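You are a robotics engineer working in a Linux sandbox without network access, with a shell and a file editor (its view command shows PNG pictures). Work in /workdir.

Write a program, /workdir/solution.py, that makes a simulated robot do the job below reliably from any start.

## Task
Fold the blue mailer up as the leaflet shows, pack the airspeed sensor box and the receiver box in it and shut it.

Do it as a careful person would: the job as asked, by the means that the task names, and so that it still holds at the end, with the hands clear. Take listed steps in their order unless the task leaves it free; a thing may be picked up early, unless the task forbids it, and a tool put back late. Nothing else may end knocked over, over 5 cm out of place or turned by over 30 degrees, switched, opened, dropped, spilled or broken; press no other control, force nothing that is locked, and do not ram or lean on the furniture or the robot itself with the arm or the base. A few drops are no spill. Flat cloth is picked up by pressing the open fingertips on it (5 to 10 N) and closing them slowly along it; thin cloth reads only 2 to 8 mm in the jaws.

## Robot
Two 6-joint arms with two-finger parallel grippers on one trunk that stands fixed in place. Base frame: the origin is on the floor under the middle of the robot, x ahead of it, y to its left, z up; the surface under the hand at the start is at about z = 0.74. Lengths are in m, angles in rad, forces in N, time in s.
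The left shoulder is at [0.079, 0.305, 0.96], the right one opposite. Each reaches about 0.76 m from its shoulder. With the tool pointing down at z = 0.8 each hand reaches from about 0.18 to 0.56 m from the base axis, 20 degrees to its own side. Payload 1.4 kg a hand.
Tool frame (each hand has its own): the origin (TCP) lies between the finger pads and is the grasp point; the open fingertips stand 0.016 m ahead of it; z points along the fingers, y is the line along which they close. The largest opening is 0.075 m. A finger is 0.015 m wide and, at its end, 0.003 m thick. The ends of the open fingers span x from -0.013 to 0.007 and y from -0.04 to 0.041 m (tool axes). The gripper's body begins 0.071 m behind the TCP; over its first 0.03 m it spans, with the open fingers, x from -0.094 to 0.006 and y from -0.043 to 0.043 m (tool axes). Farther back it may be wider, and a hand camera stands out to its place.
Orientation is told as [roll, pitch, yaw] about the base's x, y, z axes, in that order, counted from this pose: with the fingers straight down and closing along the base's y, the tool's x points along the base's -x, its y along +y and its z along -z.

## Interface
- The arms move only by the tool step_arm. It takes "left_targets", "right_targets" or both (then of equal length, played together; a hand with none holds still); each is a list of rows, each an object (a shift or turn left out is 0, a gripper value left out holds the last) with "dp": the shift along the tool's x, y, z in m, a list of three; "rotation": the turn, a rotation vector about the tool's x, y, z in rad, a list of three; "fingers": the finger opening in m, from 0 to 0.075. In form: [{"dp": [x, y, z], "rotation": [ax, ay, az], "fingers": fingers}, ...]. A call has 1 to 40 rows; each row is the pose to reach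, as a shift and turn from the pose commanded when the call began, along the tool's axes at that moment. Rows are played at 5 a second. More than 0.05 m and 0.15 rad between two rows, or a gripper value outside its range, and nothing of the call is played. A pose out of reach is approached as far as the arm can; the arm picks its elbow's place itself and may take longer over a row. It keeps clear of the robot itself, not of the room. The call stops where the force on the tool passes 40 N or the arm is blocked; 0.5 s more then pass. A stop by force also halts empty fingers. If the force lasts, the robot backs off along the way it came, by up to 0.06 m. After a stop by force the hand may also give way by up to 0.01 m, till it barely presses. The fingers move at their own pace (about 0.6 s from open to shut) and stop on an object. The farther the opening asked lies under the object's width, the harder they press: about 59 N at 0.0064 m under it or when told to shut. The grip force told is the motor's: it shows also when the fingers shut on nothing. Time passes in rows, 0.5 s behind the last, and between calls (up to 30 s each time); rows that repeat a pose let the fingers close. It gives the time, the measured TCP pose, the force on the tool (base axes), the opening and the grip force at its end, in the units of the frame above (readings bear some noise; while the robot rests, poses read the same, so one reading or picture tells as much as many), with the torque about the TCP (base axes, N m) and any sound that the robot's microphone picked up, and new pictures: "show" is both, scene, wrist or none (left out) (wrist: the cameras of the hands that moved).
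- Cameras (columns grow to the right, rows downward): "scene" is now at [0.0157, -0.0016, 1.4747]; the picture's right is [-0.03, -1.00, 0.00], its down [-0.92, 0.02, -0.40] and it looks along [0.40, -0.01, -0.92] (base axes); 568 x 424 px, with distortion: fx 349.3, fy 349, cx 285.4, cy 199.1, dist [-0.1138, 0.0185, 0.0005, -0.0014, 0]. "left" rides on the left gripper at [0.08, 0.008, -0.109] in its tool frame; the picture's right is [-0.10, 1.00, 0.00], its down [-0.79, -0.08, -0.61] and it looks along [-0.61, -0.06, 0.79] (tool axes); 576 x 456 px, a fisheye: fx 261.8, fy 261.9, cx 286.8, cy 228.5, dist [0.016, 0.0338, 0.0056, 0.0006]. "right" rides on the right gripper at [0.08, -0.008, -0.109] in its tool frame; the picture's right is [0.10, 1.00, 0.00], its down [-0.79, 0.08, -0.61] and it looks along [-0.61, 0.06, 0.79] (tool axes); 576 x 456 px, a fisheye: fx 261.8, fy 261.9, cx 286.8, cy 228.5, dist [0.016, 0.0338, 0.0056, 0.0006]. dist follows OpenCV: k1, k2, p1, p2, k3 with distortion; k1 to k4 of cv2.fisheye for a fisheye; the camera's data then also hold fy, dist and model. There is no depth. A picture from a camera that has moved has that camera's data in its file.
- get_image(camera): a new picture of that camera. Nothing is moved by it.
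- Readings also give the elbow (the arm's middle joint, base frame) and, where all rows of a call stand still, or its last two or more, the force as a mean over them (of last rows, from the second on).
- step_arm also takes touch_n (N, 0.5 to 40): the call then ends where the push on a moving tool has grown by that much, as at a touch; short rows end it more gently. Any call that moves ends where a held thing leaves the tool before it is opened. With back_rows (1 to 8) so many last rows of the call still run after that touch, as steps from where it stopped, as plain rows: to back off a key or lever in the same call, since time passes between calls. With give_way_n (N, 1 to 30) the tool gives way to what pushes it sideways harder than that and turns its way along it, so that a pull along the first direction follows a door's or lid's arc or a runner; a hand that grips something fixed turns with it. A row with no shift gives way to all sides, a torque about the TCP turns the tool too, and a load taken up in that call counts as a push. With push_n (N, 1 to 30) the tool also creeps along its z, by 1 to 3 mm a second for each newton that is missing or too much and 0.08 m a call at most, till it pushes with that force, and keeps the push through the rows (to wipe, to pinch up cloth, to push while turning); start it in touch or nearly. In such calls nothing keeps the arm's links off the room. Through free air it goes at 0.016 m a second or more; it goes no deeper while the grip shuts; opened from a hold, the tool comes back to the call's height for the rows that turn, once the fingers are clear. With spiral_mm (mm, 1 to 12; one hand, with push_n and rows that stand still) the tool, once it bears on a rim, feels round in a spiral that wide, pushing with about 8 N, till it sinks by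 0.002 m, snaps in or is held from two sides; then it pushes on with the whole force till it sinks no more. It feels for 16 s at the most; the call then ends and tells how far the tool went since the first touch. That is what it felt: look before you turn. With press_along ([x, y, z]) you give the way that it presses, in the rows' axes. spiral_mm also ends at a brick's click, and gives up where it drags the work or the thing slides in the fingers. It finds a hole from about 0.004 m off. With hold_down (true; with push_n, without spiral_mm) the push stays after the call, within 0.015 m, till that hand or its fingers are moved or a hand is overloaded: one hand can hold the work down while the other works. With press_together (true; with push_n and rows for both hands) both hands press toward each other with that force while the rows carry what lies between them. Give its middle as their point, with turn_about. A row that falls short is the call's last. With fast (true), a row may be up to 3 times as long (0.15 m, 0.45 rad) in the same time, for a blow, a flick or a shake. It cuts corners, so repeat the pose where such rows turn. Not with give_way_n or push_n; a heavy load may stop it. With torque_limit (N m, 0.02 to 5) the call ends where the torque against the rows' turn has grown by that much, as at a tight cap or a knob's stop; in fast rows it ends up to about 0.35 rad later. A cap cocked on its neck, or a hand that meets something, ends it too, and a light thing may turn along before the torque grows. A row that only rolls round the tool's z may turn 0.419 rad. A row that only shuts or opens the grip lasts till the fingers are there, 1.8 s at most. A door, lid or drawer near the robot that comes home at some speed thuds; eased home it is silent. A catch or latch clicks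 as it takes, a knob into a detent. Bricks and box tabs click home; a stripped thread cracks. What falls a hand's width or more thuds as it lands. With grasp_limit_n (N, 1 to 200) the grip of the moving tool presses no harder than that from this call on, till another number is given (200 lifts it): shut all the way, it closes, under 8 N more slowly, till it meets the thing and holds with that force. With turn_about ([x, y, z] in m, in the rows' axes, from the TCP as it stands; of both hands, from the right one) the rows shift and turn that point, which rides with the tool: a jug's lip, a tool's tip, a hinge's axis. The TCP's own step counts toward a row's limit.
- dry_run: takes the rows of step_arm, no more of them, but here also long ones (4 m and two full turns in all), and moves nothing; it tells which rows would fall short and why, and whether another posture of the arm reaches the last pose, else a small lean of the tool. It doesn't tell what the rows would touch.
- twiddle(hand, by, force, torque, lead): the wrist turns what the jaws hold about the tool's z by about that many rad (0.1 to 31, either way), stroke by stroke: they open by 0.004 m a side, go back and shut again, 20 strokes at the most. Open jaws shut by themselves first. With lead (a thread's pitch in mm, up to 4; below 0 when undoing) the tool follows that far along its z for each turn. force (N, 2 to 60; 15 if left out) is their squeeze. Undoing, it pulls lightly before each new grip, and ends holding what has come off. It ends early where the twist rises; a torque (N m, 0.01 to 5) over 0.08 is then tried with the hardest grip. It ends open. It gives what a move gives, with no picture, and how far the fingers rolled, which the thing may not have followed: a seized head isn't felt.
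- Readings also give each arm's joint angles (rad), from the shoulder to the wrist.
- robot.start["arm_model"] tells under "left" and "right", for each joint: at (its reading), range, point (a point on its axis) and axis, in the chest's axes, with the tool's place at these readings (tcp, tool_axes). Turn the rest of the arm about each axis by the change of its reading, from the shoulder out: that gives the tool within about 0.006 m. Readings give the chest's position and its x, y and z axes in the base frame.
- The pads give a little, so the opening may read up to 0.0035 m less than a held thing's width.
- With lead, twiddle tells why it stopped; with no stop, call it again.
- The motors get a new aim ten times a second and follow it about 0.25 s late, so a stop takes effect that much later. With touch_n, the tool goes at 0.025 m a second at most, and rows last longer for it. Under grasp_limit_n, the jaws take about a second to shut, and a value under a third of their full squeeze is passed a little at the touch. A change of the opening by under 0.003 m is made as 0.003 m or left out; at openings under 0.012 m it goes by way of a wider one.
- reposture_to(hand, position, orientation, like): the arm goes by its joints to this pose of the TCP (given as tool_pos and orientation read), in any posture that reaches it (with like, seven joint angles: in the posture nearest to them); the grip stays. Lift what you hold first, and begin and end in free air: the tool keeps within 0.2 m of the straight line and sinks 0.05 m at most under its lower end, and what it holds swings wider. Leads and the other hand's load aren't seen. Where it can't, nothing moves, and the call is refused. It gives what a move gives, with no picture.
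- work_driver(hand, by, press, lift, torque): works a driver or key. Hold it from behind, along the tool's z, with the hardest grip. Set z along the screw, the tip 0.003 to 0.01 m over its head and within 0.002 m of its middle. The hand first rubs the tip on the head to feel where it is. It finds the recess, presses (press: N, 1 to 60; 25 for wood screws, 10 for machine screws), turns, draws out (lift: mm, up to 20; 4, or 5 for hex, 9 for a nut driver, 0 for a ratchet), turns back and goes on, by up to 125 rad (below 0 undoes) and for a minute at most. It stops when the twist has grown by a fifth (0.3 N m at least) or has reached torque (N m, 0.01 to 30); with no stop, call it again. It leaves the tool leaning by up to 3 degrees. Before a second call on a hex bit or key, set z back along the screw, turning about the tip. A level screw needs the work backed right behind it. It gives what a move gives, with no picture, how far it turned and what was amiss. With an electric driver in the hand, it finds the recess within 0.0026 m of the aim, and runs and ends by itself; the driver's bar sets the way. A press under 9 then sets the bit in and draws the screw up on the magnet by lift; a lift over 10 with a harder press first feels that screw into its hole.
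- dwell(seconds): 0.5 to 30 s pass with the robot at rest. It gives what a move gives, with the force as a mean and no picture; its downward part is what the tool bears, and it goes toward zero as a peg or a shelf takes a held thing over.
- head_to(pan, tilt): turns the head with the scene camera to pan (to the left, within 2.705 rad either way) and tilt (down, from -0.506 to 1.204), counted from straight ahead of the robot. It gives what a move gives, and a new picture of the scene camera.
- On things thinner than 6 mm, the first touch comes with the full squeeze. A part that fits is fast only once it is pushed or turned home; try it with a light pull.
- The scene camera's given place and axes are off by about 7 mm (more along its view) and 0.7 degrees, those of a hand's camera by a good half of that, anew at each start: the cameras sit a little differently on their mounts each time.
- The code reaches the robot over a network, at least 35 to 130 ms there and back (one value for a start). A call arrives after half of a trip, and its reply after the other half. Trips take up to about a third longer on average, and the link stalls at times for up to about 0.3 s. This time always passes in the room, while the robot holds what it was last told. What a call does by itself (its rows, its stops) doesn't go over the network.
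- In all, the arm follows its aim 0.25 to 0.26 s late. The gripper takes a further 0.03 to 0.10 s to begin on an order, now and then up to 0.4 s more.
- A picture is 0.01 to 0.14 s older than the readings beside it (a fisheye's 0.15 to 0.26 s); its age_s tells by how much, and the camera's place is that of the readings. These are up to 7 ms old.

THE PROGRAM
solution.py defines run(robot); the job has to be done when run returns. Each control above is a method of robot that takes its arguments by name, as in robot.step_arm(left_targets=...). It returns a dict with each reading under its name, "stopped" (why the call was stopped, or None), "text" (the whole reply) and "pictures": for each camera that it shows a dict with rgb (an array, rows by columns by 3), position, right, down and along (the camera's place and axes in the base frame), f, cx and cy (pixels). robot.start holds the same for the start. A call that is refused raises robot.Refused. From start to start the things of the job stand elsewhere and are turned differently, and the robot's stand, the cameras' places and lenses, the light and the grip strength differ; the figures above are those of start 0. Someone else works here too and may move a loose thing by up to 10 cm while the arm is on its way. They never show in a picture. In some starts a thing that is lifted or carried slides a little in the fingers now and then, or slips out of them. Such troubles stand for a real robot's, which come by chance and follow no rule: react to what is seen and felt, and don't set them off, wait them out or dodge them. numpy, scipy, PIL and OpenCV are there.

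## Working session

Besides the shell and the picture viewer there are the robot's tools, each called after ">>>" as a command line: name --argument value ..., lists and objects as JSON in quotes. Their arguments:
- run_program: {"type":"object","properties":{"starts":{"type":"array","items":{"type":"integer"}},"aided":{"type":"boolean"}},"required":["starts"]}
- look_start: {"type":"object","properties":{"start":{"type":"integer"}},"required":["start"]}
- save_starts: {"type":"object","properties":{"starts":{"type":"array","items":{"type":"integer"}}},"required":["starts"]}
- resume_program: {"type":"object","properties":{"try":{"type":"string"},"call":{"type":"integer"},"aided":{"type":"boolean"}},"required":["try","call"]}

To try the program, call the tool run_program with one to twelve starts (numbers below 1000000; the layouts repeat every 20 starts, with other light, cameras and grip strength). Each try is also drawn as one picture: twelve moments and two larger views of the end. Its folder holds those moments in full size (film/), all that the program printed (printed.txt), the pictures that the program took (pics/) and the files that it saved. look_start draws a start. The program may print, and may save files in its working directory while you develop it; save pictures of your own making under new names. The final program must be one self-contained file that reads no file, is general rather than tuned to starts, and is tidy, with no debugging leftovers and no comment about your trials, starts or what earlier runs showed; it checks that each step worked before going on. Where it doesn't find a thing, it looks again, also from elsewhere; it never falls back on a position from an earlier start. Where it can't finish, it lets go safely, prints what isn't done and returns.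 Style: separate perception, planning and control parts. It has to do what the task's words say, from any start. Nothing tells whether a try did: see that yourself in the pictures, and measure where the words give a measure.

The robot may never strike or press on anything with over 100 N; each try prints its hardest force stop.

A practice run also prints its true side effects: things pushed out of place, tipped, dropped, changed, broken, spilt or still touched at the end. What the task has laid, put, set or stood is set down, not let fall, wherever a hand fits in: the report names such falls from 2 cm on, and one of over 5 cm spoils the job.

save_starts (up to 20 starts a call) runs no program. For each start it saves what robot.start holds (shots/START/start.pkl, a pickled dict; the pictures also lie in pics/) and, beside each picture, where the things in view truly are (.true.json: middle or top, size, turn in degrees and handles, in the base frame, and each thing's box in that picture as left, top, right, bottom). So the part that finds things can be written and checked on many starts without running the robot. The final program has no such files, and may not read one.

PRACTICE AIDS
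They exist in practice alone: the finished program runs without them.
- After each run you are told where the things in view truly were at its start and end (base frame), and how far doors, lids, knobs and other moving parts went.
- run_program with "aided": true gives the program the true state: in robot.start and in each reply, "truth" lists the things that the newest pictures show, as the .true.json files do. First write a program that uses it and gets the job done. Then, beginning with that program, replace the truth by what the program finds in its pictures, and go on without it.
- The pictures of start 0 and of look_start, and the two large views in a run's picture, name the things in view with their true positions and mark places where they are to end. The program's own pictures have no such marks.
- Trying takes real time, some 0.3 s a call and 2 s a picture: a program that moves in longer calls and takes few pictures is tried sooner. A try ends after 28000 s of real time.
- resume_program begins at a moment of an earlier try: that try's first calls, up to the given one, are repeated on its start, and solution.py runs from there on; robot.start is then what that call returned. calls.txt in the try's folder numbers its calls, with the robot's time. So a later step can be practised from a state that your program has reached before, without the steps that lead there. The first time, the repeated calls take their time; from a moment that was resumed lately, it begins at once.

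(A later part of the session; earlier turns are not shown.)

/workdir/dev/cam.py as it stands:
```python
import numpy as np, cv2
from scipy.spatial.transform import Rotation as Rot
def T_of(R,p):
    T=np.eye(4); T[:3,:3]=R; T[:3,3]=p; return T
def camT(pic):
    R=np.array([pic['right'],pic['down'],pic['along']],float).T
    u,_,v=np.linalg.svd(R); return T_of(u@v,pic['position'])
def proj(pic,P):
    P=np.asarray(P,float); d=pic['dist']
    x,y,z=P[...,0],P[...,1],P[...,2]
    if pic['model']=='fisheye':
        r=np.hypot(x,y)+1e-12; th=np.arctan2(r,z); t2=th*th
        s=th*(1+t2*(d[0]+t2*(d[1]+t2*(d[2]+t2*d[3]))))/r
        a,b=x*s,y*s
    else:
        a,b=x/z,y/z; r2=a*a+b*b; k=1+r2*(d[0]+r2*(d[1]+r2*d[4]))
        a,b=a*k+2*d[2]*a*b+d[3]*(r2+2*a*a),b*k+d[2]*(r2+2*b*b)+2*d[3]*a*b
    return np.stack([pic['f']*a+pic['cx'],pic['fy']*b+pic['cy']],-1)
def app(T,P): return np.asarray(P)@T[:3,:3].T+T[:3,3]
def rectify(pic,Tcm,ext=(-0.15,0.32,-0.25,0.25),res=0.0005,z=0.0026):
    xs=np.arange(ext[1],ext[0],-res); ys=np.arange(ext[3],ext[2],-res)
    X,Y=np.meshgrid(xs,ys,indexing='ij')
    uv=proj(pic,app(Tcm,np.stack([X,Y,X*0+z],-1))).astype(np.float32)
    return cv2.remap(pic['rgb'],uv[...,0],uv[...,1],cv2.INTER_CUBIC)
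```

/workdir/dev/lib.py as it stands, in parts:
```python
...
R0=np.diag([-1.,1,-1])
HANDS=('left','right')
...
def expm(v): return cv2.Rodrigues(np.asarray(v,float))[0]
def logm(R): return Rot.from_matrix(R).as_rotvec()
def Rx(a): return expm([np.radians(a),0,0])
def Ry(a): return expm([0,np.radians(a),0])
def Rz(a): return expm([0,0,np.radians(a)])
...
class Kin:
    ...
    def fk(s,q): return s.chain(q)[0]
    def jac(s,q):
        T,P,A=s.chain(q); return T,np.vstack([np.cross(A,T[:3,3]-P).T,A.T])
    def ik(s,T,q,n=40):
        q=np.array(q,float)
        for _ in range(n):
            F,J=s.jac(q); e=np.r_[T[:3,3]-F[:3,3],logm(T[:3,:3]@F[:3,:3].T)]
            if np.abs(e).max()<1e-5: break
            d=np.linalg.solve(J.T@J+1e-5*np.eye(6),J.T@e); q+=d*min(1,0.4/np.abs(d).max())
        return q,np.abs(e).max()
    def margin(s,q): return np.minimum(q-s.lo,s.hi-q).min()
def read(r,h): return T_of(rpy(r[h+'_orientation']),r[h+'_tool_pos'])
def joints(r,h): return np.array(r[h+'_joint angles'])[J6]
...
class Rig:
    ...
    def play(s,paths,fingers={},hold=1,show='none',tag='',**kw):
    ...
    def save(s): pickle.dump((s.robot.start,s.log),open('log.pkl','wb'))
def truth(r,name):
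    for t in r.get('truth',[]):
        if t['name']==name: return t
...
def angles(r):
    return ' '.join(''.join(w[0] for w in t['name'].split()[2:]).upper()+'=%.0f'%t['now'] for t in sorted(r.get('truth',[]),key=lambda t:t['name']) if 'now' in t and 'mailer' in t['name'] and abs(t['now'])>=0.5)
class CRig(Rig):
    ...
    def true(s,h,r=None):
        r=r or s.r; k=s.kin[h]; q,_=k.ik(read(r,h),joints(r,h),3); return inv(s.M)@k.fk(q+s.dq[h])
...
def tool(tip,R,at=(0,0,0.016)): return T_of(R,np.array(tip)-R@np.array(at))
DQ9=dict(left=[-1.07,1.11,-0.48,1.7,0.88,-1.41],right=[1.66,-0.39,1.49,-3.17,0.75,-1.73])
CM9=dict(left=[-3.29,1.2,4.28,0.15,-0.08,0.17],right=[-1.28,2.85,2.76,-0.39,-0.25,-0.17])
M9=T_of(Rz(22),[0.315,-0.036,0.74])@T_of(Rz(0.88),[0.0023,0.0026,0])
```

```bash
cd /workdir; cat > dev/stiff.py <<'EOF'
from lib import *
X=[];Y=[]
for d in ['006','007','008','009','010','011']:
    st,L=pickle.load(open(f'runs/{d}_start9/log.pkl','rb'))
    for h in HANDS:
        k=Kin(st,h)
        for r in L:
            if h+'_orientation' not in r or r['tag']=='pic': continue
            q,_=k.ik(read(r,h),joints(r,h)); qc,_=k.ik(r['cmd'][h],q); _,J=k.jac(q)
            X.append(qc-q); Y.append(-J.T@np.r_[r.get(h+'_mean force',r[h+'_ft_force']),r[h+'_wrist_torque']])
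X=np.array(X);Y=np.array(Y)
for i in range(6):
    a=np.linalg.lstsq(X[:,i:i+1],Y[:,i])[0][0]; print(i,round(a,1),'res',np.std(Y[:,i]-a*X[:,i]).round(3),'range',np.abs(Y[:,i]).max().round(2), 'dq50/90',np.percentile(np.abs(X[:,i]),[25,50]))
st,L=pickle.load(open(f'runs/004_start9/log.pkl','rb'))
for h in HANDS:
    k=Kin(st,h); E=[]
    for r in L:
        if h in r['pictures']:
            q,_=k.ik(read(r,h),joints(r,h)); qc,_=k.ik(r['cmd'][h],q); E.append(qc-q)
    print(np.mean(E,0),np.std(E,0),np.abs(E).max(0))
EOF
python3 dev/stiff.py
```

```text
0 54.0 res 0.221 range 2.06 dq50/90 [0.0014 0.0051]
1 64.4 res 0.4 range 4.1 dq50/90 [0.0035 0.0086]
2 39.6 res 0.358 range 1.73 dq50/90 [0.0022 0.0074]
3 11.5 res 0.212 range 0.97 dq50/90 [0.003  0.0081]
4 13.3 res 0.11 range 0.86 dq50/90 [0.0016 0.0089]
5 7.2 res 0.043 range 0.2 dq50/90 [0.0007 0.0012]
[ 0.0012 -0.0019  0.0008  0.0004  0.0001  0.0007] [0.0024 0.0064 0.0081 0.0065 0.0035 0.0033] [0.0057 0.0155 0.0224 0.0149 0.006  0.0079]
[-0.0005  0.0024 -0.0045  0.0016 -0.0009  0.0016] [0.0039 0.0073 0.0076 0.0064 0.0031 0.0048] [0.0124 0.0143 0.0223 0.0117 0.0062 0.0114]
```

```bash
cd /workdir; cat >> dev/stiff.py <<'EOF'
for i in range(6):
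    o=np.argsort(-np.abs(X[:,i])); seen=[]
    for j in o:
        if all(abs(X[j,i]-s[0])>0.003 for s in seen): seen.append((X[j,i],Y[j,i]))
    print(i,' '.join('%.3f:%.2f'%s for s in sorted(seen)))
EOF
python3 dev/stiff.py | tail -6
```

```text
0 -0.006:-0.12 -0.002:-0.05 0.003:0.26 0.006:0.37 0.009:0.53 0.012:0.47 0.015:0.35 0.018:0.88 0.022:1.52 0.025:1.69 0.028:1.78 0.031:2.06
1 -0.011:-0.13 -0.008:-0.01 -0.005:0.13 -0.002:-0.43 0.003:0.11 0.007:-0.11 0.010:-0.30 0.013:0.77 0.016:1.25 0.019:0.78 0.024:1.73 0.034:2.05 0.037:2.39 0.040:2.57 0.043:2.84 0.046:2.83 0.050:2.93 0.057:4.02
2 -0.016:-0.23 -0.012:-0.21 -0.009:-0.07 -0.006:-0.04 -0.003:0.03 0.003:-0.49 0.006:0.27 0.009:0.50 0.012:-0.07 0.015:0.55 0.019:0.87 0.022:1.40
3 -0.059:-0.69 -0.056:-0.70 -0.052:-0.62 -0.047:-0.54 -0.044:-0.73 -0.041:-0.76 -0.032:-0.43 -0.021:-0.39 -0.016:-0.44 -0.011:-0.48 -0.007:-0.27 -0.004:0.25 0.002:0.06 0.005:-0.15 0.008:-0.29 0.011:0.83 0.016:0.12 0.019:0.12 0.022:0.32 0.025:0.36 0.030:0.32 0.035:0.26
4 -0.063:-0.86 -0.057:-0.74 -0.052:-0.44 -0.049:-0.62 -0.045:-0.66 -0.041:-0.21 -0.038:-0.58 -0.034:-0.17 -0.027:-0.51 -0.022:-0.34 -0.016:-0.18 -0.012:-0.16 -0.009:-0.05 -0.006:-0.11 -0.003:0.11 0.000:0.10 0.003:0.02 0.007:0.29 0.010:0.39 0.013:0.34 0.017:0.36 0.021:0.44 0.024:0.26 0.028:0.35 0.034:0.53 0.052:0.71
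5 -0.013:-0.05 -0.009:0.02 -0.006:0.05 -0.003:-0.04 0.002:0.07 0.005:0.06 0.008:0.08 0.012:0.12 0.015:0.15 0.019:0.13 0.022:0.16
```

```bash
cd /workdir; cat >> dev/lib.py <<'EOF'
KP=np.array([80,80,80,12,12,10.])
class W:
    """Waypoint: point `at` of the tool at `p`, attitude R, exerting force F there, opening f."""
    def __init__(s,p,R,F=(0,0,0),at=(0,0,0.012),f=None):
        s.p=np.array(p,float); s.R=R; s.F=np.array(F,float); s.at=np.array(at,float); s.f=f
    @property
    def T(s): return tool(s.p,s.R,s.at)
    def mix(a,b,t):
        pa=app(a.T,b.at)
        return W(pa+(b.p-pa)*t,a.R@expm(logm(a.R.T@b.R)*t),a.F+(b.F-a.F)*t,b.at,b.f if a.f is None or b.f is None else a.f+(b.f-a.f)*t)
class FRig(CRig):
    def __init__(s,*a):
        super().__init__(*a); s.w={h:W(s.goal[h][:3,3],s.goal[h][:3,:3],at=(0,0,0),f=min(max(s.r[h+'_gripper_width'],0),0.075)) for h in HANDS}
    def expand(s,h,ws,ds,da,df=3):
        P=[];a=s.w[h]
        for b in ws:
            if b.f is None: b.f=a.f
            n=int(max(np.linalg.norm(b.p-app(a.T,b.at))/ds,np.linalg.norm(b.T[:3,3]-a.T[:3,3])/0.035,np.linalg.norm(logm(a.R.T@b.R))/da,np.linalg.norm(b.F-a.F)/df))+1
            P+=[a.mix(b,k/n) for k in range(1,n+1)]; a=b
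        return P
    def do(s,ds=0.03,da=0.11,**kw):
        out={};fs={}
        for h in HANDS:
            if h not in kw: continue
            P=s.expand(h,kw.pop(h),ds,da); k=s.kin[h]; out[h]=[]; fs[h]=[w.f for w in P]; q=s.q[h]
            for w in P:
                q,e=k.ik(s.M@w.T,q); T,J=k.jac(q); F=s.M[:3,:3]@w.F
                qc=q-s.dq[h]+J.T@np.r_[F,np.cross(T[:3,:3]@w.at,F)]/KP
                if e>1e-3 or k.margin(qc)<0.01: raise RuntimeError(f'unreachable {h} {q} {w.p}')
                out[h].append(k.fk(qc))
            s.w[h]=P[-1]; s.q[h]=q
        return s.play(out,fs,**kw)
    def rep(s,t,h='right',r=None):
        r=r or s.r; m=truth(r,'blue mailer')
        print(t,(app(s.true(h),s.w[h].at)*1e3).round(0),r[h+'_ft_force'],angles(r),(('tilt',m['tilt']) if m['tilt'] else '') if m else '')
def cs(a): return np.cos(np.radians(a)),np.sin(np.radians(a))
EOF
cat > solution.py <<'EOF'
import sys; sys.path.insert(0,'/workdir/dev')
from lib import *
def run(robot):
    g=FRig(robot,DQ9,CM9,M9)
    RL=Rz(-60)@Ry(-35)@R0
    g.do(left=[W([0,-0.11,0.04],RL,f=0)]); g.do(left=[W([0,-0.11,0.008],RL),W([0,-0.11,0.004],RL,(0,0,-10))],ds=0.01); g.rep('hold','left')
    R=Rx(15)@R0
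    g.do(right=[W([0,-0.24,0.04],R,f=0)],show='both')
    g.do(right=[W([0,-0.233,0.004],R),W([0,-0.233,0],R,(0,0,-1)),W([0,-0.222,0],R,(0,6,-1))],ds=0.008); g.rep(0)
    for a in (10,20,30,45,60):
        c,s=cs(a); g.do(right=[W([0,-0.16-0.062*c,0.062*s],R,(0,5*c,-5*s+1.5*c))],ds=0.008,hold=0); g.rep(a)
    g.do(right=[W([0,-0.24,0.07],R)],show='both'); g.rep('rel')
    R=Rx(40)@R0
    for y,z in [(-0.24,0.012),(-0.19,0.012),(-0.165,0.04),(-0.2,0.03),(-0.165,0.04),(-0.135,0.045),(-0.2,0.04)]:
        g.do(right=[W([0,y,z],R)],ds=0.01,show='scene'); g.rep((y,z))
    g.rep('w',r=robot.dwell(seconds=5))
    g.rep('w',r=robot.dwell(seconds=30))
    g.save()
EOF
```

```text
(no output)
```

>>> run_program --starts '[9]' --aided true

```text
start 9: the program ran to its end; ended at 68 s after 19 calls; force stops 0; side effects: spares right side is still touched; picture: runs/012_start9/film.png
truly, at the start (base frame, m): blue mailer middle [0.315, -0.036, 0.741], turned -68.0 degrees; airspeed sensor box middle [0.467, 0.218, 0.749], turned -48.0 degrees; blue mailer inside top [0.319, -0.035, 0.743], turned -68.0 degrees; receiver box middle [0.572, -0.236, 0.749], turned -75.0 degrees; carbon tube middle [0.367, 0.462, 0.759], turned 0.0 degrees; spruce stringer middle [0.367, 0.422, 0.758], turned 0.0 degrees; leading edge strip middle [0.367, 0.375, 0.765], turned 0.0 degrees; battery pack middle [0.357, -0.465, 0.75], turned -86.0 degrees; strip holder middle [0.367, 0.38, 0.75], turned -90.0 degrees; trailing edge strip middle [0.367, 0.312, 0.76], turned 0.0 degrees; clamp bar middle [0.337, -0.615, 0.746], turned -90.0 degrees; autopilot middle [0.462, -0.465, 0.748], turned -180.0 degrees; satellite antenna middle [0.552, -0.465, 0.773], turned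 -90.0 degrees; peg strip middle [0.337, -0.765, 0.749], turned -90.0 degrees; blue mailer right inner wall middle [0.387, -0.217, 0.741], turned to 0.0 degrees (shut 90.0, open 0.0); antenna holder middle [0.552, -0.465, 0.75], turned -90.0 degrees
truly, at the end (base frame, m): blue mailer middle [0.316, -0.036, 0.742], turned -68.0 degrees; airspeed sensor box middle [0.467, 0.218, 0.749], turned -48.0 degrees; blue mailer inside top [0.319, -0.035, 0.743], turned -68.0 degrees; receiver box middle [0.572, -0.236, 0.749], turned -75.0 degrees; blue mailer right outer wall middle [0.362, -0.152, 0.741], turned to -0.0 degrees (shut 90.0, open 0.0); blue mailer right inner wall middle [0.388, -0.217, 0.742], turned to 0.5 degrees (shut 90.0, open 0.0); blue mailer right wall top middle [0.375, -0.185, 0.742], turned to 0.3 degrees (shut 90.0, open 0.0); blue mailer right front ear middle [0.278, -0.175, 0.741], turned to 0.0 degrees (shut 90.0, open 0.0); blue mailer right back ear middle [0.439, -0.111, 0.741], turned to 0.0 degrees (shut 90.0, open 0.0); blue mailer front wall middle [0.234, -0.069, 0.742], turned to 0.0 degrees (shut 90.0, open 0.0); blue mailer back wall middle [0.397, -0.004, 0.742], turned to 0.0 degrees (shut 90.0, open 0.0); blue mailer right lid wing middle [0.517, -0.069, 0.741], turned to 0.0 degrees (shut 90.0, open 0.0); blue mailer lid middle [0.478, 0.028, 0.742], turned to -0.0 degrees (shut 90.0, open 0.0); blue mailer left outer wall middle [0.269, 0.08, 0.742], turned to -0.0 degrees (shut 90.0, open 0.0); blue mailer left front ear middle [0.192, 0.038, 0.742], turned to -0.0 degrees (shut 90.0, open 0.0); blue mailer left back ear middle [0.353, 0.103, 0.742], turned to -0.0 degrees (shut 90.0, open 0.0)
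truly, parts that move: blue mailer right inner wall turns from 90 (shut) to 0 (open) degrees: 0 at the start, 0 to 2.9 on the way, 0.5 at the end; blue mailer right outer wall turns from 90 (shut) to 0 (open) degrees: -0 at the start, -0 to -0 on the way, -0 at the end; blue mailer right wall top turns from 90 (shut) to 0 (open) degrees: 0 at the start, 0 to 3.2 on the way, 0.3 at the end; blue mailer right front ear turns from 90 (shut) to 0 (open) degrees: -0 at the start, -0 to -0 on the way, 0 at the end; blue mailer right back ear turns from 90 (shut) to 0 (open) degrees: 0 at the start, 0 to 0 on the way, 0 at the end; blue mailer front wall turns from 90 (shut) to 0 (open) degrees: 0 at the start, 0 to 0 on the way, 0 at the end; blue mailer back wall turns from 90 (shut) to 0 (open) degrees: -0 at the start, -0 to -0 on the way, 0 at the end; blue mailer right lid wing turns from 90 (shut) to 0 (open) degrees: 0 at the start, 0 to 0 on the way, 0 at the end
hold [  -3. -108.    7.] [-0.4, 0.5, 11.4]  
0 [  -2. -221.    1.] [2.7, -5.8, 2.2]  
10 [  -2. -221.    8.] [3.0, -3.0, -0.9] RIW=3 RWT=3 
20 [  -5. -200.   20.] [0.7, -0.4, -0.6] RIW=0 
30 [  -8. -197.   29.] [0.6, -0.4, 0.0] RIW=0 
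45 [  -5. -191.   40.] [1.1, 0.0, -1.0] RIW=0 
60 [  -4. -183.   46.] [1.7, -0.5, 0.6] RIW=0 
rel [  -3. -239.   67.] [-0.7, -0.2, -0.4] RIW=0 
(-0.24, 0.012) [   2. -240.   13.] [0.3, 0.7, 0.7] RIW=0 
(-0.19, 0.012) [  -2. -191.   10.] [1.6, 0.2, -0.1] RIW=0 
(-0.165, 0.04) [  -0. -167.   37.] [0.7, 0.1, 0.8] RIW=0 
(-0.2, 0.03) [  -0. -199.   32.] [-0.9, 0.4, -0.2] RIW=0 
(-0.165, 0.04) [  -1. -167.   38.] [1.3, -0.3, -0.8] RIW=0 
(-0.135, 0.045) [  -1. -137.   43.] [1.4, 0.2, 0.4] RIW=0 
(-0.2, 0.04) [  -0. -199.   40.] [1.9, 0.3, 0.2] RIW=0 
w [  -0. -199.   40.] [-1.2, 0.4, -0.1] RIW=0 
w [  -0. -199.   40.] [-0.6, 0.6, 1.0] RIW=0
```

```bash
cd /workdir; cat > solution.py <<'EOF'
import sys; sys.path.insert(0,'/workdir/dev')
from lib import *
def run(robot):
    g=FRig(robot,DQ9,CM9,M9)
    RL=Rz(-40)@Rx(-20)@R0
    g.do(left=[W([0,0.06,0.04],RL,f=0)]); g.do(left=[W([0,0.06,0.008],RL),W([0,0.06,0.003],RL,(0,0,-12))],ds=0.01); g.rep('hold','left')
    A=(0,-0.0375,0.012); R=Rx(30)@R0
    g.do(right=[W([0,-0.24,0.04],R,at=A,f=0.075)],show='both')
    g.do(right=[W([0,-0.233,0.004],R,at=A),W([0,-0.233,0,],R,(0,0,-1),A),W([0,-0.222,0],R,(0,6,-1),A),W([0,-0.222,0.012],R,(0,6,1),A)],ds=0.008); g.rep(0)
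    R=Rx(48)@R0
    g.do(right=[W([0,-0.24,0.012],R,at=A)]); g.rep('off')
    g.do(right=[W([0,-0.233,0.004],R,at=A),W([0,-0.233,0,],R,(0,0,-1),A),W([0,-0.222,0],R,(0,5,-1),A)],ds=0.008); g.rep(0)
    for y,z in [(-0.21,0.001),(-0.2,0.002),(-0.19,0.01),(-0.17,0.025),(-0.15,0.035),(-0.18,0.02),(-0.125,0.05),(-0.18,0.02),(-0.095,0.05),(-0.16,0.02),(-0.07,0.05),(-0.05,0.04),(-0.08,0.05),(-0.16,0.04)]:
        g.do(right=[W([0,y,z],R,(0,2,0),A)],ds=0.01,show='scene',hold=2); g.rep((y,z))
    g.rep('w',r=robot.dwell(seconds=5))
    g.rep('w',r=robot.dwell(seconds=30))
    g.save()
EOF
```

```text
(no output)
```

>>> run_program --starts '[9]' --aided true

```text
start 9: the program ran to its end; ended at 81 s after 22 calls; force stops 0; side effects: spares is still touched; picture: runs/013_start9/film.png
truly, at the start (base frame, m): blue mailer middle [0.315, -0.036, 0.741], turned -68.0 degrees; airspeed sensor box middle [0.467, 0.218, 0.749], turned -48.0 degrees; blue mailer inside top [0.319, -0.035, 0.743], turned -68.0 degrees; receiver box middle [0.572, -0.236, 0.749], turned -75.0 degrees; carbon tube middle [0.367, 0.462, 0.759], turned 0.0 degrees; spruce stringer middle [0.367, 0.422, 0.758], turned 0.0 degrees; leading edge strip middle [0.367, 0.375, 0.765], turned 0.0 degrees; battery pack middle [0.357, -0.465, 0.75], turned -86.0 degrees; strip holder middle [0.367, 0.38, 0.75], turned -90.0 degrees; trailing edge strip middle [0.367, 0.312, 0.76], turned 0.0 degrees; clamp bar middle [0.337, -0.615, 0.746], turned -90.0 degrees; autopilot middle [0.462, -0.465, 0.748], turned -180.0 degrees; satellite antenna middle [0.552, -0.465, 0.773], turned -90.0 degrees; peg strip middle [0.337, -0.765, 0.749], turned -90.0 degrees; blue mailer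 right inner wall middle [0.387, -0.217, 0.741], turned to 0.0 degrees (shut 90.0, open 0.0); antenna holder middle [0.552, -0.465, 0.75], turned -90.0 degrees
truly, at the end (base frame, m): blue mailer middle [0.316, -0.028, 0.741], turned -66.0 degrees; airspeed sensor box middle [0.467, 0.218, 0.749], turned -48.0 degrees; blue mailer inside top [0.319, -0.027, 0.743], turned -66.0 degrees; receiver box middle [0.572, -0.236, 0.749], turned -75.0 degrees; blue mailer right inner wall middle [0.372, -0.155, 0.831], turned to -1.7 degrees (shut 90.0, open 0.0); blue mailer right wall top middle [0.365, -0.14, 0.801], turned to -2.0 degrees (shut 90.0, open 0.0); blue mailer left outer wall middle [0.265, 0.086, 0.742], turned to 0.0 degrees (shut 90.0, open 0.0); blue mailer right outer wall middle [0.359, -0.126, 0.77], turned to 64.4 degrees (shut 90.0, open 0.0); blue mailer left back ear middle [0.348, 0.112, 0.742], turned to 0.0 degrees (shut 90.0, open 0.0); blue mailer left wall top middle [0.251, 0.118, 0.742], turned to -0.0 degrees (shut 90.0, open 0.0); blue mailer back wall middle [0.396, 0.007, 0.741], turned to 0.0 degrees (shut 90.0, open 0.0); blue mailer left front ear middle [0.19, 0.041, 0.742], turned to 0.0 degrees (shut 90.0, open 0.0); blue mailer front wall middle [0.235, -0.064, 0.742], turned to 0.0 degrees (shut 90.0, open 0.0); blue mailer right front ear middle [0.283, -0.169, 0.742], turned to 0.0 degrees (shut 90.0, open 0.0); blue mailer right back ear middle [0.441, -0.098, 0.742], turned to 0.0 degrees (shut 90.0, open 0.0); blue mailer left inner wall middle [0.237, 0.149, 0.742], turned to -0.0 degrees (shut 90.0, open 0.0)
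truly, parts that move: blue mailer right inner wall turns from 90 (shut) to 0 (open) degrees: 0 at the start, -13 to 10.7 on the way, -1.7 at the end; blue mailer left outer wall turns from 90 (shut) to 0 (open) degrees: -0 at the start, -0 to -0 on the way, 0 at the end; blue mailer left back ear turns from 90 (shut) to 0 (open) degrees: 0 at the start, 0 to 0 on the way, 0 at the end; blue mailer left wall top turns from 90 (shut) to 0 (open) degrees: 0 at the start, 0 to 0 on the way, -0 at the end; blue mailer back wall turns from 90 (shut) to 0 (open) degrees: -0 at the start, -0 to -0 on the way, 0 at the end; blue mailer left front ear turns from 90 (shut) to 0 (open) degrees: -0 at the start, -0 to -0 on the way, 0 at the end; blue mailer front wall turns from 90 (shut) to 0 (open) degrees: 0 at the start, 0 to 0 on the way, 0 at the end; blue mailer left inner wall turns from 90 (shut) to 0 (open) degrees: 0 at the start, 0 to 0 on the way, -0 at the end
hold [ 1. 65.  3.] [0.6, 1.3, 12.4]  
0 [  -4. -199.   18.] [1.1, -1.2, -0.5] RIW=1 RWT=1 
off [   0. -239.   13.] [-2.4, 1.3, 0.8] RIW=1 RWT=1 
0 [  -3. -212.    2.] [2.5, -3.6, 2.9] RIW=1 ROW=3 RWT=1 
(-0.21, 0.001) [  -3. -210.    2.] [1.4, -2.4, 0.7] RIW=2 ROW=4 RWT=2 
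(-0.2, 0.002) [  -3. -209.    2.] [3.2, -6.4, -0.1] RIW=2 ROW=4 RWT=2 
(-0.19, 0.01) [   2. -205.    6.] [3.0, -6.2, 0.0] RIW=4 ROW=4 RWT=4 
(-0.17, 0.025) [   5. -174.   25.] [0.9, -1.2, -0.2] RIW=11 ROW=12 RWT=11 
(-0.15, 0.035) [  -1. -151.   30.] [1.6, -1.3, 0.1] RIW=9 ROW=24 RWT=10 
(-0.18, 0.02) [  -3. -172.   23.] [-1.3, 0.7, 0.0] RIW=7 ROW=16 RWT=8 
(-0.125, 0.05) [  -2. -128.   46.] [1.2, -1.3, -1.0] RIW=4 ROW=48 RWT=4 
(-0.18, 0.02) [  -2. -171.   24.] [-1.1, -0.1, -0.1] RIW=4 ROW=20 RWT=4 
(-0.095, 0.05) [ -0. -96.  48.] [0.9, -2.2, -0.6] RIW=4 ROW=79 RWT=4 
(-0.16, 0.02) [  -2. -152.   24.] [-0.9, 0.4, 0.7] RIW=4 ROW=37 RWT=4 
(-0.07, 0.05) [ -0. -71.  48.] [1.4, -1.5, 1.1] RIW=-3 ROW=108 RWT=-3 
(-0.05, 0.04) [  0. -54.  41.] [1.4, -3.7, 0.9] RIW=-13 ROW=129 RWT=-14 
(-0.08, 0.05) [ -1. -76.  51.] [-0.1, 0.3, 0.4] RIW=-2 ROW=104 RWT=-2 
(-0.16, 0.04) [  -1. -150.   44.] [-0.6, 0.5, -0.4] RIW=-2 ROW=64 RWT=-2 
w [  -1. -150.   44.] [0.3, -0.2, 0.6] RIW=-2 ROW=64 RWT=-2 
w [  -1. -150.   44.] [-0.1, 0.1, 0.7] RIW=-2 ROW=64 RWT=-2
```

```bash
cd /workdir; cat > solution.py <<'EOF'
import sys; sys.path.insert(0,'/workdir/dev')
from lib import *
def run(robot):
    g=FRig(robot,DQ9,CM9,M9)
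    RL=Rz(-40)@Rx(-20)@R0
    g.do(left=[W([0,0.075,0.04],RL,f=0)]); g.do(left=[W([0,0.075,0.008],RL),W([0,0.075,0.003],RL,(0,0,-14))],ds=0.01); g.rep('hold','left')
    A=(0,-0.0375,0.012); R=Rx(12)@R0
    g.do(right=[W([0,-0.24,0.04],R,at=A,f=0.075)],show='both')
    g.do(right=[W([0,-0.233,0.004],R,at=A),W([0,-0.233,0,],R,(0,0,-1),A),W([0,-0.222,0],R,(0,4,-1),A),W([0,-0.222,0.012],R,(0,4,0),A)],ds=0.008); g.rep(0)
    R=Rx(48)@R0
    g.do(right=[W([0,-0.24,0.012],R,at=A)]); g.rep('off')
    g.do(right=[W([0,-0.233,0.004],R,at=A),W([0,-0.233,0,],R,(0,0,-1),A),W([0,-0.216,0],R,(0,2,-1),A),W([0,-0.2,0.02],R,(0,1,0),A),W([0,-0.17,0.025],R,(0,1,0),A)],ds=0.008); g.rep(0)
    R=Rx(40)@R0; g.do(right=[W([0,-0.17,0.025],R,f=0)])
    def arc(a,F=1.5):
        c,s=cs(a); return W([0,-0.093-0.05*c-0.003*s,0.05*s-0.003*c+0.001],(Rx(40) if a<100 else Rx(40-(a-100)*0.5))@R0,(0,F*s,F*c))
    for top,wait in ((60,0),(90,0),(90,0),(90,20),(120,0),(150,0),(150,0),(175,0),(175,20)):
        g.do(right=[arc(a) for a in range(30,top+1,15)]+[arc(top)],ds=0.015,hold=2,show='scene' if top==175 else 'none'); g.rep(f'at {top}')
        if wait: g.rep('  w',r=robot.dwell(seconds=wait))
        g.do(right=[arc(a,0) for a in range(top,44,-15)]+[W([0,-0.2,0.015],R),W([0,-0.235,0.015],R)],ds=0.02,hold=3); g.rep('    free')
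        g.do(right=[W([0,-0.2,0.012],R)])
    g.rep('w',r=robot.dwell(seconds=30))
    g.save()
EOF
```

```text
(no output)
```

>>> run_program --starts '[9]' --aided true

```text
start 9: the program ran to its end; ended at 171 s after 37 calls; force stops 0; side effects: spares is still touched; spares right inner is still touched; picture: runs/014_start9/film.png
truly, at the start (base frame, m): blue mailer middle [0.315, -0.036, 0.741], turned -68.0 degrees; airspeed sensor box middle [0.467, 0.218, 0.749], turned -48.0 degrees; blue mailer inside top [0.319, -0.035, 0.743], turned -68.0 degrees; receiver box middle [0.572, -0.236, 0.749], turned -75.0 degrees; carbon tube middle [0.367, 0.462, 0.759], turned 0.0 degrees; spruce stringer middle [0.367, 0.422, 0.758], turned 0.0 degrees; leading edge strip middle [0.367, 0.375, 0.765], turned 0.0 degrees; battery pack middle [0.357, -0.465, 0.75], turned -86.0 degrees; strip holder middle [0.367, 0.38, 0.75], turned -90.0 degrees; trailing edge strip middle [0.367, 0.312, 0.76], turned 0.0 degrees; clamp bar middle [0.337, -0.615, 0.746], turned -90.0 degrees; autopilot middle [0.462, -0.465, 0.748], turned -180.0 degrees; satellite antenna middle [0.552, -0.465, 0.773], turned -90.0 degrees; peg strip middle [0.337, -0.765, 0.749], turned -90.0 degrees; blue mailer right inner wall middle [0.387, -0.217, 0.741], turned to 0.0 degrees (shut 90.0, open 0.0); antenna holder middle [0.552, -0.465, 0.75], turned -90.0 degrees
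truly, at the end (base frame, m): blue mailer middle [0.332, -0.062, 0.741], turned -68.0 degrees; airspeed sensor box middle [0.473, 0.225, 0.749], turned -47.0 degrees; blue mailer inside top [0.336, -0.061, 0.743], turned -68.0 degrees; receiver box middle [0.572, -0.236, 0.749], turned -75.0 degrees; blue mailer right inner wall middle [0.4, -0.23, 0.77], turned to 1.6 degrees (shut 90.0, open 0.0); blue mailer right wall top middle [0.392, -0.209, 0.744], turned to 47.4 degrees (shut 90.0, open 0.0); blue mailer left outer wall middle [0.285, 0.053, 0.742], turned to 0.5 degrees (shut 90.0, open 0.0); blue mailer right outer wall middle [0.379, -0.178, 0.741], turned to -0.0 degrees (shut 90.0, open 0.0); blue mailer left wall top middle [0.272, 0.086, 0.742], turned to -0.1 degrees (shut 90.0, open 0.0); blue mailer left back ear middle [0.369, 0.077, 0.742], turned to 0.7 degrees (shut 90.0, open 0.0); blue mailer left front ear middle [0.208, 0.011, 0.742], turned to 0.7 degrees (shut 90.0, open 0.0); blue mailer right front ear middle [0.295, -0.202, 0.742], turned to 0.1 degrees (shut 90.0, open 0.0); blue mailer left inner wall middle [0.259, 0.117, 0.742], turned to 0.1 degrees (shut 90.0, open 0.0); blue mailer back wall middle [0.414, -0.029, 0.741], turned to 0.0 degrees (shut 90.0, open 0.0); blue mailer right back ear middle [0.456, -0.136, 0.742], turned to 0.2 degrees (shut 90.0, open 0.0); blue mailer front wall middle [0.251, -0.095, 0.742], turned to 0.0 degrees (shut 90.0, open 0.0)
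truly, parts that move: blue mailer right inner wall turns from 90 (shut) to 0 (open) degrees: 0 at the start, -3.8 to 22.7 on the way, 1.6 at the end; blue mailer left outer wall turns from 90 (shut) to 0 (open) degrees: -0 at the start, -0 to 0.8 on the way, 0.5 at the end; blue mailer left wall top turns from 90 (shut) to 0 (open) degrees: 0 at the start, -0.1 to 0 on the way, -0.1 at the end; blue mailer left back ear turns from 90 (shut) to 0 (open) degrees: 0 at the start, 0 to 0.8 on the way, 0.7 at the end; blue mailer left front ear turns from 90 (shut) to 0 (open) degrees: -0 at the start, -0 to 0.8 on the way, 0.7 at the end; blue mailer left inner wall turns from 90 (shut) to 0 (open) degrees: 0 at the start, 0 to 0.1 on the way, 0.1 at the end; blue mailer back wall turns from 90 (shut) to 0 (open) degrees: -0 at the start, -0 to -0 on the way, 0 at the end; blue mailer front wall turns from 90 (shut) to 0 (open) degrees: 0 at the start, 0 to 0 on the way, 0 at the end
hold [ 2. 79.  3.] [1.5, 0.6, 14.6]  
0 [  -1. -220.    8.] [2.2, -3.1, 0.3] RIW=1 ROW=2 RWT=1 
off [  -1. -240.   14.] [-0.7, 0.7, 0.5] RIW=1 RWT=1 
0 [   2. -189.   21.] [0.8, -4.6, 0.6] RIW=16 ROW=2 RWT=16 
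at 60 [  -1. -156.   35.] [2.2, -11.7, 1.9] RIW=16 ROW=12 RWT=30 
    free [   4. -209.   23.] [-3.0, 5.9, 0.6] LBE=1 LFE=1 LOW=1 RIW=18 ROW=5 RWT=20 ('tilt', 1)
at 90 [   6. -139.   38.] [3.7, -11.4, 2.4] LBE=1 LFE=1 RIW=13 ROW=14 RWT=33 
    free [   5. -208.   24.] [-2.9, 5.9, -0.5] LBE=1 LFE=1 LOW=1 RIW=16 ROW=5 RWT=22 ('tilt', 1)
at 90 [   6. -138.   40.] [4.6, -10.1, 2.0] LBE=1 LFE=1 RIW=12 ROW=16 RWT=33 
    free [   8. -207.   24.] [-3.3, 5.6, 0.3] LBE=1 LFE=1 LOW=0 RIW=16 ROW=5 RWT=23 ('tilt', 1)
at 90 [   6. -137.   39.] [3.8, -12.0, 2.2] LBE=1 LFE=1 RIW=11 ROW=15 RWT=34 
  w [   6. -137.   39.] [3.9, -10.3, 2.4] LBE=1 LFE=1 RIW=11 ROW=15 RWT=34 
    free [   5. -208.   23.] [-2.7, 6.6, -0.5] LBE=1 LFE=1 RIW=16 ROW=5 RWT=23 
at 120 [   9. -122.   34.] [3.9, -10.4, 2.6] LBE=1 LFE=1 RIW=13 ROW=8 RWT=51 
    free [   5. -209.   23.] [-3.5, 6.0, -0.7] LBE=1 LFE=0 RIW=13 ROW=4 RWT=26 
at 150 [   9. -108.   27.] [2.8, -11.4, 5.3] LBE=1 LFE=0 RIW=11 RWT=78 
    free [   5. -207.   24.] [-3.8, 6.2, 0.2] LBE=1 LFE=0 LOW=0 RIW=9 ROW=4 RWT=30 
at 150 [   6. -110.   28.] [3.0, -12.3, 4.7] LBE=1 LFE=0 RIW=7 RWT=82 
    free [  -0. -208.   25.] [-4.4, 5.5, -0.5] LBE=1 LFE=1 LOW=1 RIW=9 ROW=4 RWT=30 ('tilt', 1)
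at 175 [   4. -101.   27.] [3.0, -9.2, 11.1] LBE=1 LFE=1 RIW=5 RWT=97 
    free [  -2. -208.   25.] [-3.2, 6.5, -0.9] LBE=1 LFE=1 LOW=1 RIW=8 ROW=4 RWT=32 ('tilt', 1)
at 175 [   2. -101.   27.] [1.9, -9.9, 11.7] LBE=1 LFE=1 RIW=-4 RWT=106 
  w [   2. -101.   27.] [3.2, -8.9, 11.5] LBE=1 LFE=1 RIW=-4 RWT=106 
    free [  -2. -209.   24.] [-3.9, 5.4, -0.7] LBE=1 LFE=1 LOW=0 RIW=2 ROW=3 RWT=39 
w [  -5. -203.   20.] [0.3, -2.0, 2.6] LBE=1 LFE=1 LOW=0 RIW=2 RWT=47
```

```bash
cd /workdir; python3 - <<'EOF'
s=open('solution.py').read()
s=s.replace("""    R=Rx(40)@R0; g.do(right=[W([0,-0.17,0.025],R,f=0)])
""","""    g.do(right=[W([0,-0.15,0.035],R,(0,2,0),A),W([0,-0.125,0.05],R,(0,2,0),A)],ds=0.01); g.rep(1)
    g.do(right=[W([0,-0.18,0.02],R,at=A),W([0,-0.245,0.015],R,at=A)],ds=0.01); g.rep('   free')
    R=Rx(55)@R0; g.do(right=[W([0,-0.245,0.015],R,f=0)],hold=4);g.do(right=[W([0,-0.2,0.012],R)])
""").replace("(Rx(40) if a<100 else Rx(40-(a-100)*0.5))@R0","Rx(55-max(a-60,0)*0.4)@R0")
open('solution.py','w').write(s)
EOF
```

```text
(no output)
```

>>> run_program --starts '[9]' --aided true

```text
start 9: the program crashed; ended at 24 s after 8 calls; force stops 0; side effects: spares is still touched; picture: runs/015_start9/film.png
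truly, at the start (base frame, m): blue mailer middle [0.315, -0.036, 0.741], turned -68.0 degrees; airspeed sensor box middle [0.467, 0.218, 0.749], turned -48.0 degrees; blue mailer inside top [0.319, -0.035, 0.743], turned -68.0 degrees; receiver box middle [0.572, -0.236, 0.749], turned -75.0 degrees; carbon tube middle [0.367, 0.462, 0.759], turned 0.0 degrees; spruce stringer middle [0.367, 0.422, 0.758], turned 0.0 degrees; leading edge strip middle [0.367, 0.375, 0.765], turned 0.0 degrees; battery pack middle [0.357, -0.465, 0.75], turned -86.0 degrees; strip holder middle [0.367, 0.38, 0.75], turned -90.0 degrees; trailing edge strip middle [0.367, 0.312, 0.76], turned 0.0 degrees; clamp bar middle [0.337, -0.615, 0.746], turned -90.0 degrees; autopilot middle [0.462, -0.465, 0.748], turned -180.0 degrees; satellite antenna middle [0.552, -0.465, 0.773], turned -90.0 degrees; peg strip middle [0.337, -0.765, 0.749], turned -90.0 degrees; blue mailer right inner wall middle [0.387, -0.217, 0.741], turned to 0.0 degrees (shut 90.0, open 0.0); antenna holder middle [0.552, -0.465, 0.75], turned -90.0 degrees
truly, at the end (base frame, m): blue mailer middle [0.316, -0.029, 0.741], turned -66.0 degrees; airspeed sensor box middle [0.467, 0.218, 0.749], turned -48.0 degrees; blue mailer inside top [0.32, -0.027, 0.743], turned -66.0 degrees; receiver box middle [0.572, -0.236, 0.749], turned -75.0 degrees; blue mailer left outer wall middle [0.265, 0.085, 0.742], turned to 0.0 degrees (shut 90.0, open 0.0); blue mailer right inner wall middle [0.392, -0.199, 0.78], turned to 4.0 degrees (shut 90.0, open 0.0); blue mailer left wall top middle [0.251, 0.117, 0.742], turned to -0.0 degrees (shut 90.0, open 0.0); blue mailer right wall top middle [0.38, -0.172, 0.764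], turned to 4.9 degrees (shut 90.0, open 0.0); blue mailer left back ear middle [0.348, 0.111, 0.742], turned to 0.0 degrees (shut 90.0, open 0.0); blue mailer left front ear middle [0.19, 0.04, 0.742], turned to 0.0 degrees (shut 90.0, open 0.0); blue mailer back wall middle [0.397, 0.007, 0.741], turned to 0.0 degrees (shut 90.0, open 0.0); blue mailer left inner wall middle [0.237, 0.148, 0.742], turned to -0.0 degrees (shut 90.0, open 0.0); blue mailer right outer wall middle [0.366, -0.142, 0.752], turned to 19.2 degrees (shut 90.0, open 0.0); blue mailer front wall middle [0.236, -0.065, 0.742], turned to 0.0 degrees (shut 90.0, open 0.0); blue mailer right front ear middle [0.284, -0.169, 0.742], turned to 0.0 degrees (shut 90.0, open 0.0); blue mailer right back ear middle [0.442, -0.099, 0.742], turned to 0.0 degrees (shut 90.0, open 0.0)
truly, parts that move: blue mailer right inner wall turns from 90 (shut) to 0 (open) degrees: 0 at the start, 0 to 14.3 on the way, 4 at the end; blue mailer left outer wall turns from 90 (shut) to 0 (open) degrees: -0 at the start, -0 to -0 on the way, 0 at the end; blue mailer left wall top turns from 90 (shut) to 0 (open) degrees: 0 at the start, 0 to 0 on the way, -0 at the end; blue mailer left back ear turns from 90 (shut) to 0 (open) degrees: 0 at the start, 0 to 0 on the way, 0 at the end; blue mailer left front ear turns from 90 (shut) to 0 (open) degrees: -0 at the start, -0 to -0 on the way, 0 at the end; blue mailer left inner wall turns from 90 (shut) to 0 (open) degrees: 0 at the start, 0 to 0 on the way, -0 at the end; blue mailer back wall turns from 90 (shut) to 0 (open) degrees: -0 at the start, -0 to -0 on the way, 0 at the end; blue mailer front wall turns from 90 (shut) to 0 (open) degrees: 0 at the start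, 0 to 0 on the way, 0 at the end
hold [ 2. 79.  2.] [1.0, 0.6, 13.9]  
0 [  -0. -220.    7.] [1.7, -3.4, 0.2] RIW=1 ROW=2 RWT=1 
off [  -1. -240.   14.] [-0.7, 0.8, 0.5] RIW=1 RWT=1 
0 [   5. -192.   21.] [2.9, -5.7, 1.6] RIW=14 ROW=2 RWT=15 
1 [  -1. -130.   46.] [2.1, -1.6, -0.4] RIW=4 ROW=46 RWT=5 
   free [   1. -244.   18.] [-0.9, 0.7, -0.6] RIW=4 ROW=19 RWT=5 
Traceback (most recent call last):
  File "solution.py", line 15, in run
    R=Rx(55)@R0; g.do(right=[W([0,-0.245,0.015],R,f=0)],hold=4);g.do(right=[W([0,-0.2,0.012],R)])
                 ~~~~^^^^^^^^^^^^^^^^^^^^^^^^^^^^^^^^^^^^^^^^^^
  File "/workdir/dev/lib.py", line 150, in do
    if e>1e-3 or k.margin(qc)<0.01: raise RuntimeError(f'unreachable {h} {q} {w.p}')
                                    ^^^^^^^^^^^^^^^^^^^^^^^^^^^^^^^^^^^^^^^^^^^^^^^^
RuntimeError: unreachable right [-0.1683  1.3049  0.973   1.5183  0.8082 -0.8378] [ 0.    -0.245  0.015]
```

```bash
cd /workdir; sed -i 's/Rx(55)@R0/Rx(45)@R0/; s/Rx(55-max(a-60,0)\*0.4)/Rx(45-max(a-60,0)*0.3)/' solution.py
```

```text
(no output)
```

>>> run_program --starts '[9]' --aided true

```text
start 9: the program ran to its end; ended at 172 s after 40 calls; force stops 0; side effects: spares is still touched; picture: runs/016_start9/film.png
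truly, at the start (base frame, m): blue mailer middle [0.315, -0.036, 0.741], turned -68.0 degrees; airspeed sensor box middle [0.467, 0.218, 0.749], turned -48.0 degrees; blue mailer inside top [0.319, -0.035, 0.743], turned -68.0 degrees; receiver box middle [0.572, -0.236, 0.749], turned -75.0 degrees; carbon tube middle [0.367, 0.462, 0.759], turned 0.0 degrees; spruce stringer middle [0.367, 0.422, 0.758], turned 0.0 degrees; leading edge strip middle [0.367, 0.375, 0.765], turned 0.0 degrees; battery pack middle [0.357, -0.465, 0.75], turned -86.0 degrees; strip holder middle [0.367, 0.38, 0.75], turned -90.0 degrees; trailing edge strip middle [0.367, 0.312, 0.76], turned 0.0 degrees; clamp bar middle [0.337, -0.615, 0.746], turned -90.0 degrees; autopilot middle [0.462, -0.465, 0.748], turned -180.0 degrees; satellite antenna middle [0.552, -0.465, 0.773], turned -90.0 degrees; peg strip middle [0.337, -0.765, 0.749], turned -90.0 degrees; blue mailer right inner wall middle [0.387, -0.217, 0.741], turned to 0.0 degrees (shut 90.0, open 0.0); antenna holder middle [0.552, -0.465, 0.75], turned -90.0 degrees
truly, at the end (base frame, m): blue mailer middle [0.316, -0.029, 0.741], turned -66.0 degrees; airspeed sensor box middle [0.467, 0.218, 0.749], turned -48.0 degrees; blue mailer inside top [0.319, -0.027, 0.743], turned -66.0 degrees; receiver box middle [0.572, -0.236, 0.749], turned -75.0 degrees; blue mailer left outer wall middle [0.264, 0.085, 0.742], turned to 0.0 degrees (shut 90.0, open 0.0); blue mailer left wall top middle [0.25, 0.117, 0.742], turned to -0.0 degrees (shut 90.0, open 0.0); blue mailer left back ear middle [0.347, 0.112, 0.742], turned to 0.0 degrees (shut 90.0, open 0.0); blue mailer left front ear middle [0.19, 0.04, 0.742],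 turned to 0.0 degrees (shut 90.0, open 0.0); blue mailer back wall middle [0.396, 0.008, 0.741], turned to 0.0 degrees (shut 90.0, open 0.0); blue mailer left inner wall middle [0.236, 0.148, 0.742], turned to -0.0 degrees (shut 90.0, open 0.0); blue mailer front wall middle [0.236, -0.065, 0.741], turned to 0.0 degrees (shut 90.0, open 0.0); blue mailer right outer wall middle [0.356, -0.117, 0.773], turned to 83.9 degrees (shut 90.0, open 0.0); blue mailer right wall top middle [0.357, -0.12, 0.808], turned to 4.8 degrees (shut 90.0, open 0.0); blue mailer right front ear middle [0.284, -0.169, 0.742], turned to 0.0 degrees (shut 90.0, open 0.0); blue mailer right inner wall middle [0.356, -0.119, 0.842], turned to 4.3 degrees (shut 90.0, open 0.0); blue mailer right back ear middle [0.442, -0.098, 0.742], turned to 0.0 degrees (shut 90.0, open 0.0)
truly, parts that move: blue mailer right inner wall turns from 90 (shut) to 0 (open) degrees: 0 at the start, 0 to 15.4 on the way, 4.3 at the end; blue mailer left outer wall turns from 90 (shut) to 0 (open) degrees: -0 at the start, -0 to -0 on the way, 0 at the end; blue mailer left wall top turns from 90 (shut) to 0 (open) degrees: 0 at the start, 0 to 0 on the way, -0 at the end; blue mailer left back ear turns from 90 (shut) to 0 (open) degrees: 0 at the start, 0 to 0 on the way, 0 at the end; blue mailer left front ear turns from 90 (shut) to 0 (open) degrees: -0 at the start, -0 to -0 on the way, 0 at the end; blue mailer left inner wall turns from 90 (shut) to 0 (open) degrees: 0 at the start, 0 to 0 on the way, -0 at the end; blue mailer back wall turns from 90 (shut) to 0 (open) degrees: -0 at the start, -0 to -0 on the way, 0 at the end; blue mailer front wall turns from 90 (shut) to 0 (open) degrees: 0 at the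 start, 0 to 0 on the way, 0 at the end
hold [ 2. 79.  2.] [1.0, 0.6, 13.9]  
0 [  -1. -220.    7.] [3.6, -3.2, -0.7] RIW=1 ROW=2 RWT=1 
off [  -1. -240.   14.] [-0.4, 0.4, 0.9] RIW=1 RWT=1 
0 [   7. -196.   21.] [3.0, -6.9, 1.4] RIW=15 RWT=15 
1 [  -1. -129.   46.] [-1.8, -2.8, 0.3] RIW=4 ROW=47 RWT=5 
   free [   1. -244.   17.] [-1.7, 0.3, 0.2] RIW=4 ROW=20 RWT=5 
at 60 [  -2. -120.   40.] [2.5, -1.8, -1.8] RIW=6 ROW=52 RWT=7 
    free [  -0. -235.   16.] [-1.8, -0.6, 0.1] RIW=4 ROW=23 RWT=5 
at 90 [ -1. -98.  49.] [0.6, -1.6, -0.8] RIW=4 ROW=78 RWT=5 
    free [   3. -233.   18.] [-1.3, 0.4, -0.4] RIW=4 ROW=37 RWT=5 
at 90 [  0. -97.  49.] [2.2, -1.7, -0.3] RIW=4 ROW=79 RWT=5 
    free [   1. -234.   16.] [-0.9, 0.3, 0.4] RIW=4 ROW=39 RWT=5 
at 90 [ -1. -96.  51.] [1.4, -1.1, -1.2] RIW=4 ROW=82 RWT=5 
  w [ -1. -96.  51.] [1.2, -0.6, -0.5] RIW=4 ROW=82 RWT=5 
    free [   3. -234.   17.] [0.7, -0.3, 0.1] RIW=4 ROW=45 RWT=5 
at 120 [  1. -71.  44.] [2.0, -1.1, 0.6] RIW=4 ROW=111 RWT=5 
    free [   1. -237.   15.] [0.0, 0.3, 0.1] RIW=4 ROW=55 RWT=5 
at 150 [ -0. -53.  32.] [-0.4, -1.8, 2.9] RIW=4 ROW=139 RWT=5 
    free [  -1. -233.   17.] [-1.2, 0.2, 0.6] RIW=4 ROW=71 RWT=5 
at 150 [ -2. -53.  31.] [1.3, -2.3, 3.4] RIW=4 ROW=140 RWT=5 
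    free [   1. -233.   16.] [-1.0, 0.6, 0.4] RIW=4 ROW=76 RWT=5 
at 175 [ -1. -52.  29.] [0.7, -4.7, 13.6] RIW=4 ROW=141 RWT=5 
    free [  -3. -235.   17.] [1.2, 0.9, 0.1] RIW=4 ROW=80 RWT=5 
at 175 [ -1. -50.  31.] [-0.4, -3.6, 13.0] RIW=4 ROW=141 RWT=5 
  w [ -1. -50.  31.] [0.3, -3.8, 14.2] RIW=4 ROW=142 RWT=5 
    free [  -2. -235.   17.] [-1.0, 0.0, -0.6] RIW=4 ROW=84 RWT=5 
w [  -3. -201.   11.] [0.3, -1.2, -0.9] RIW=4 ROW=84 RWT=5
```

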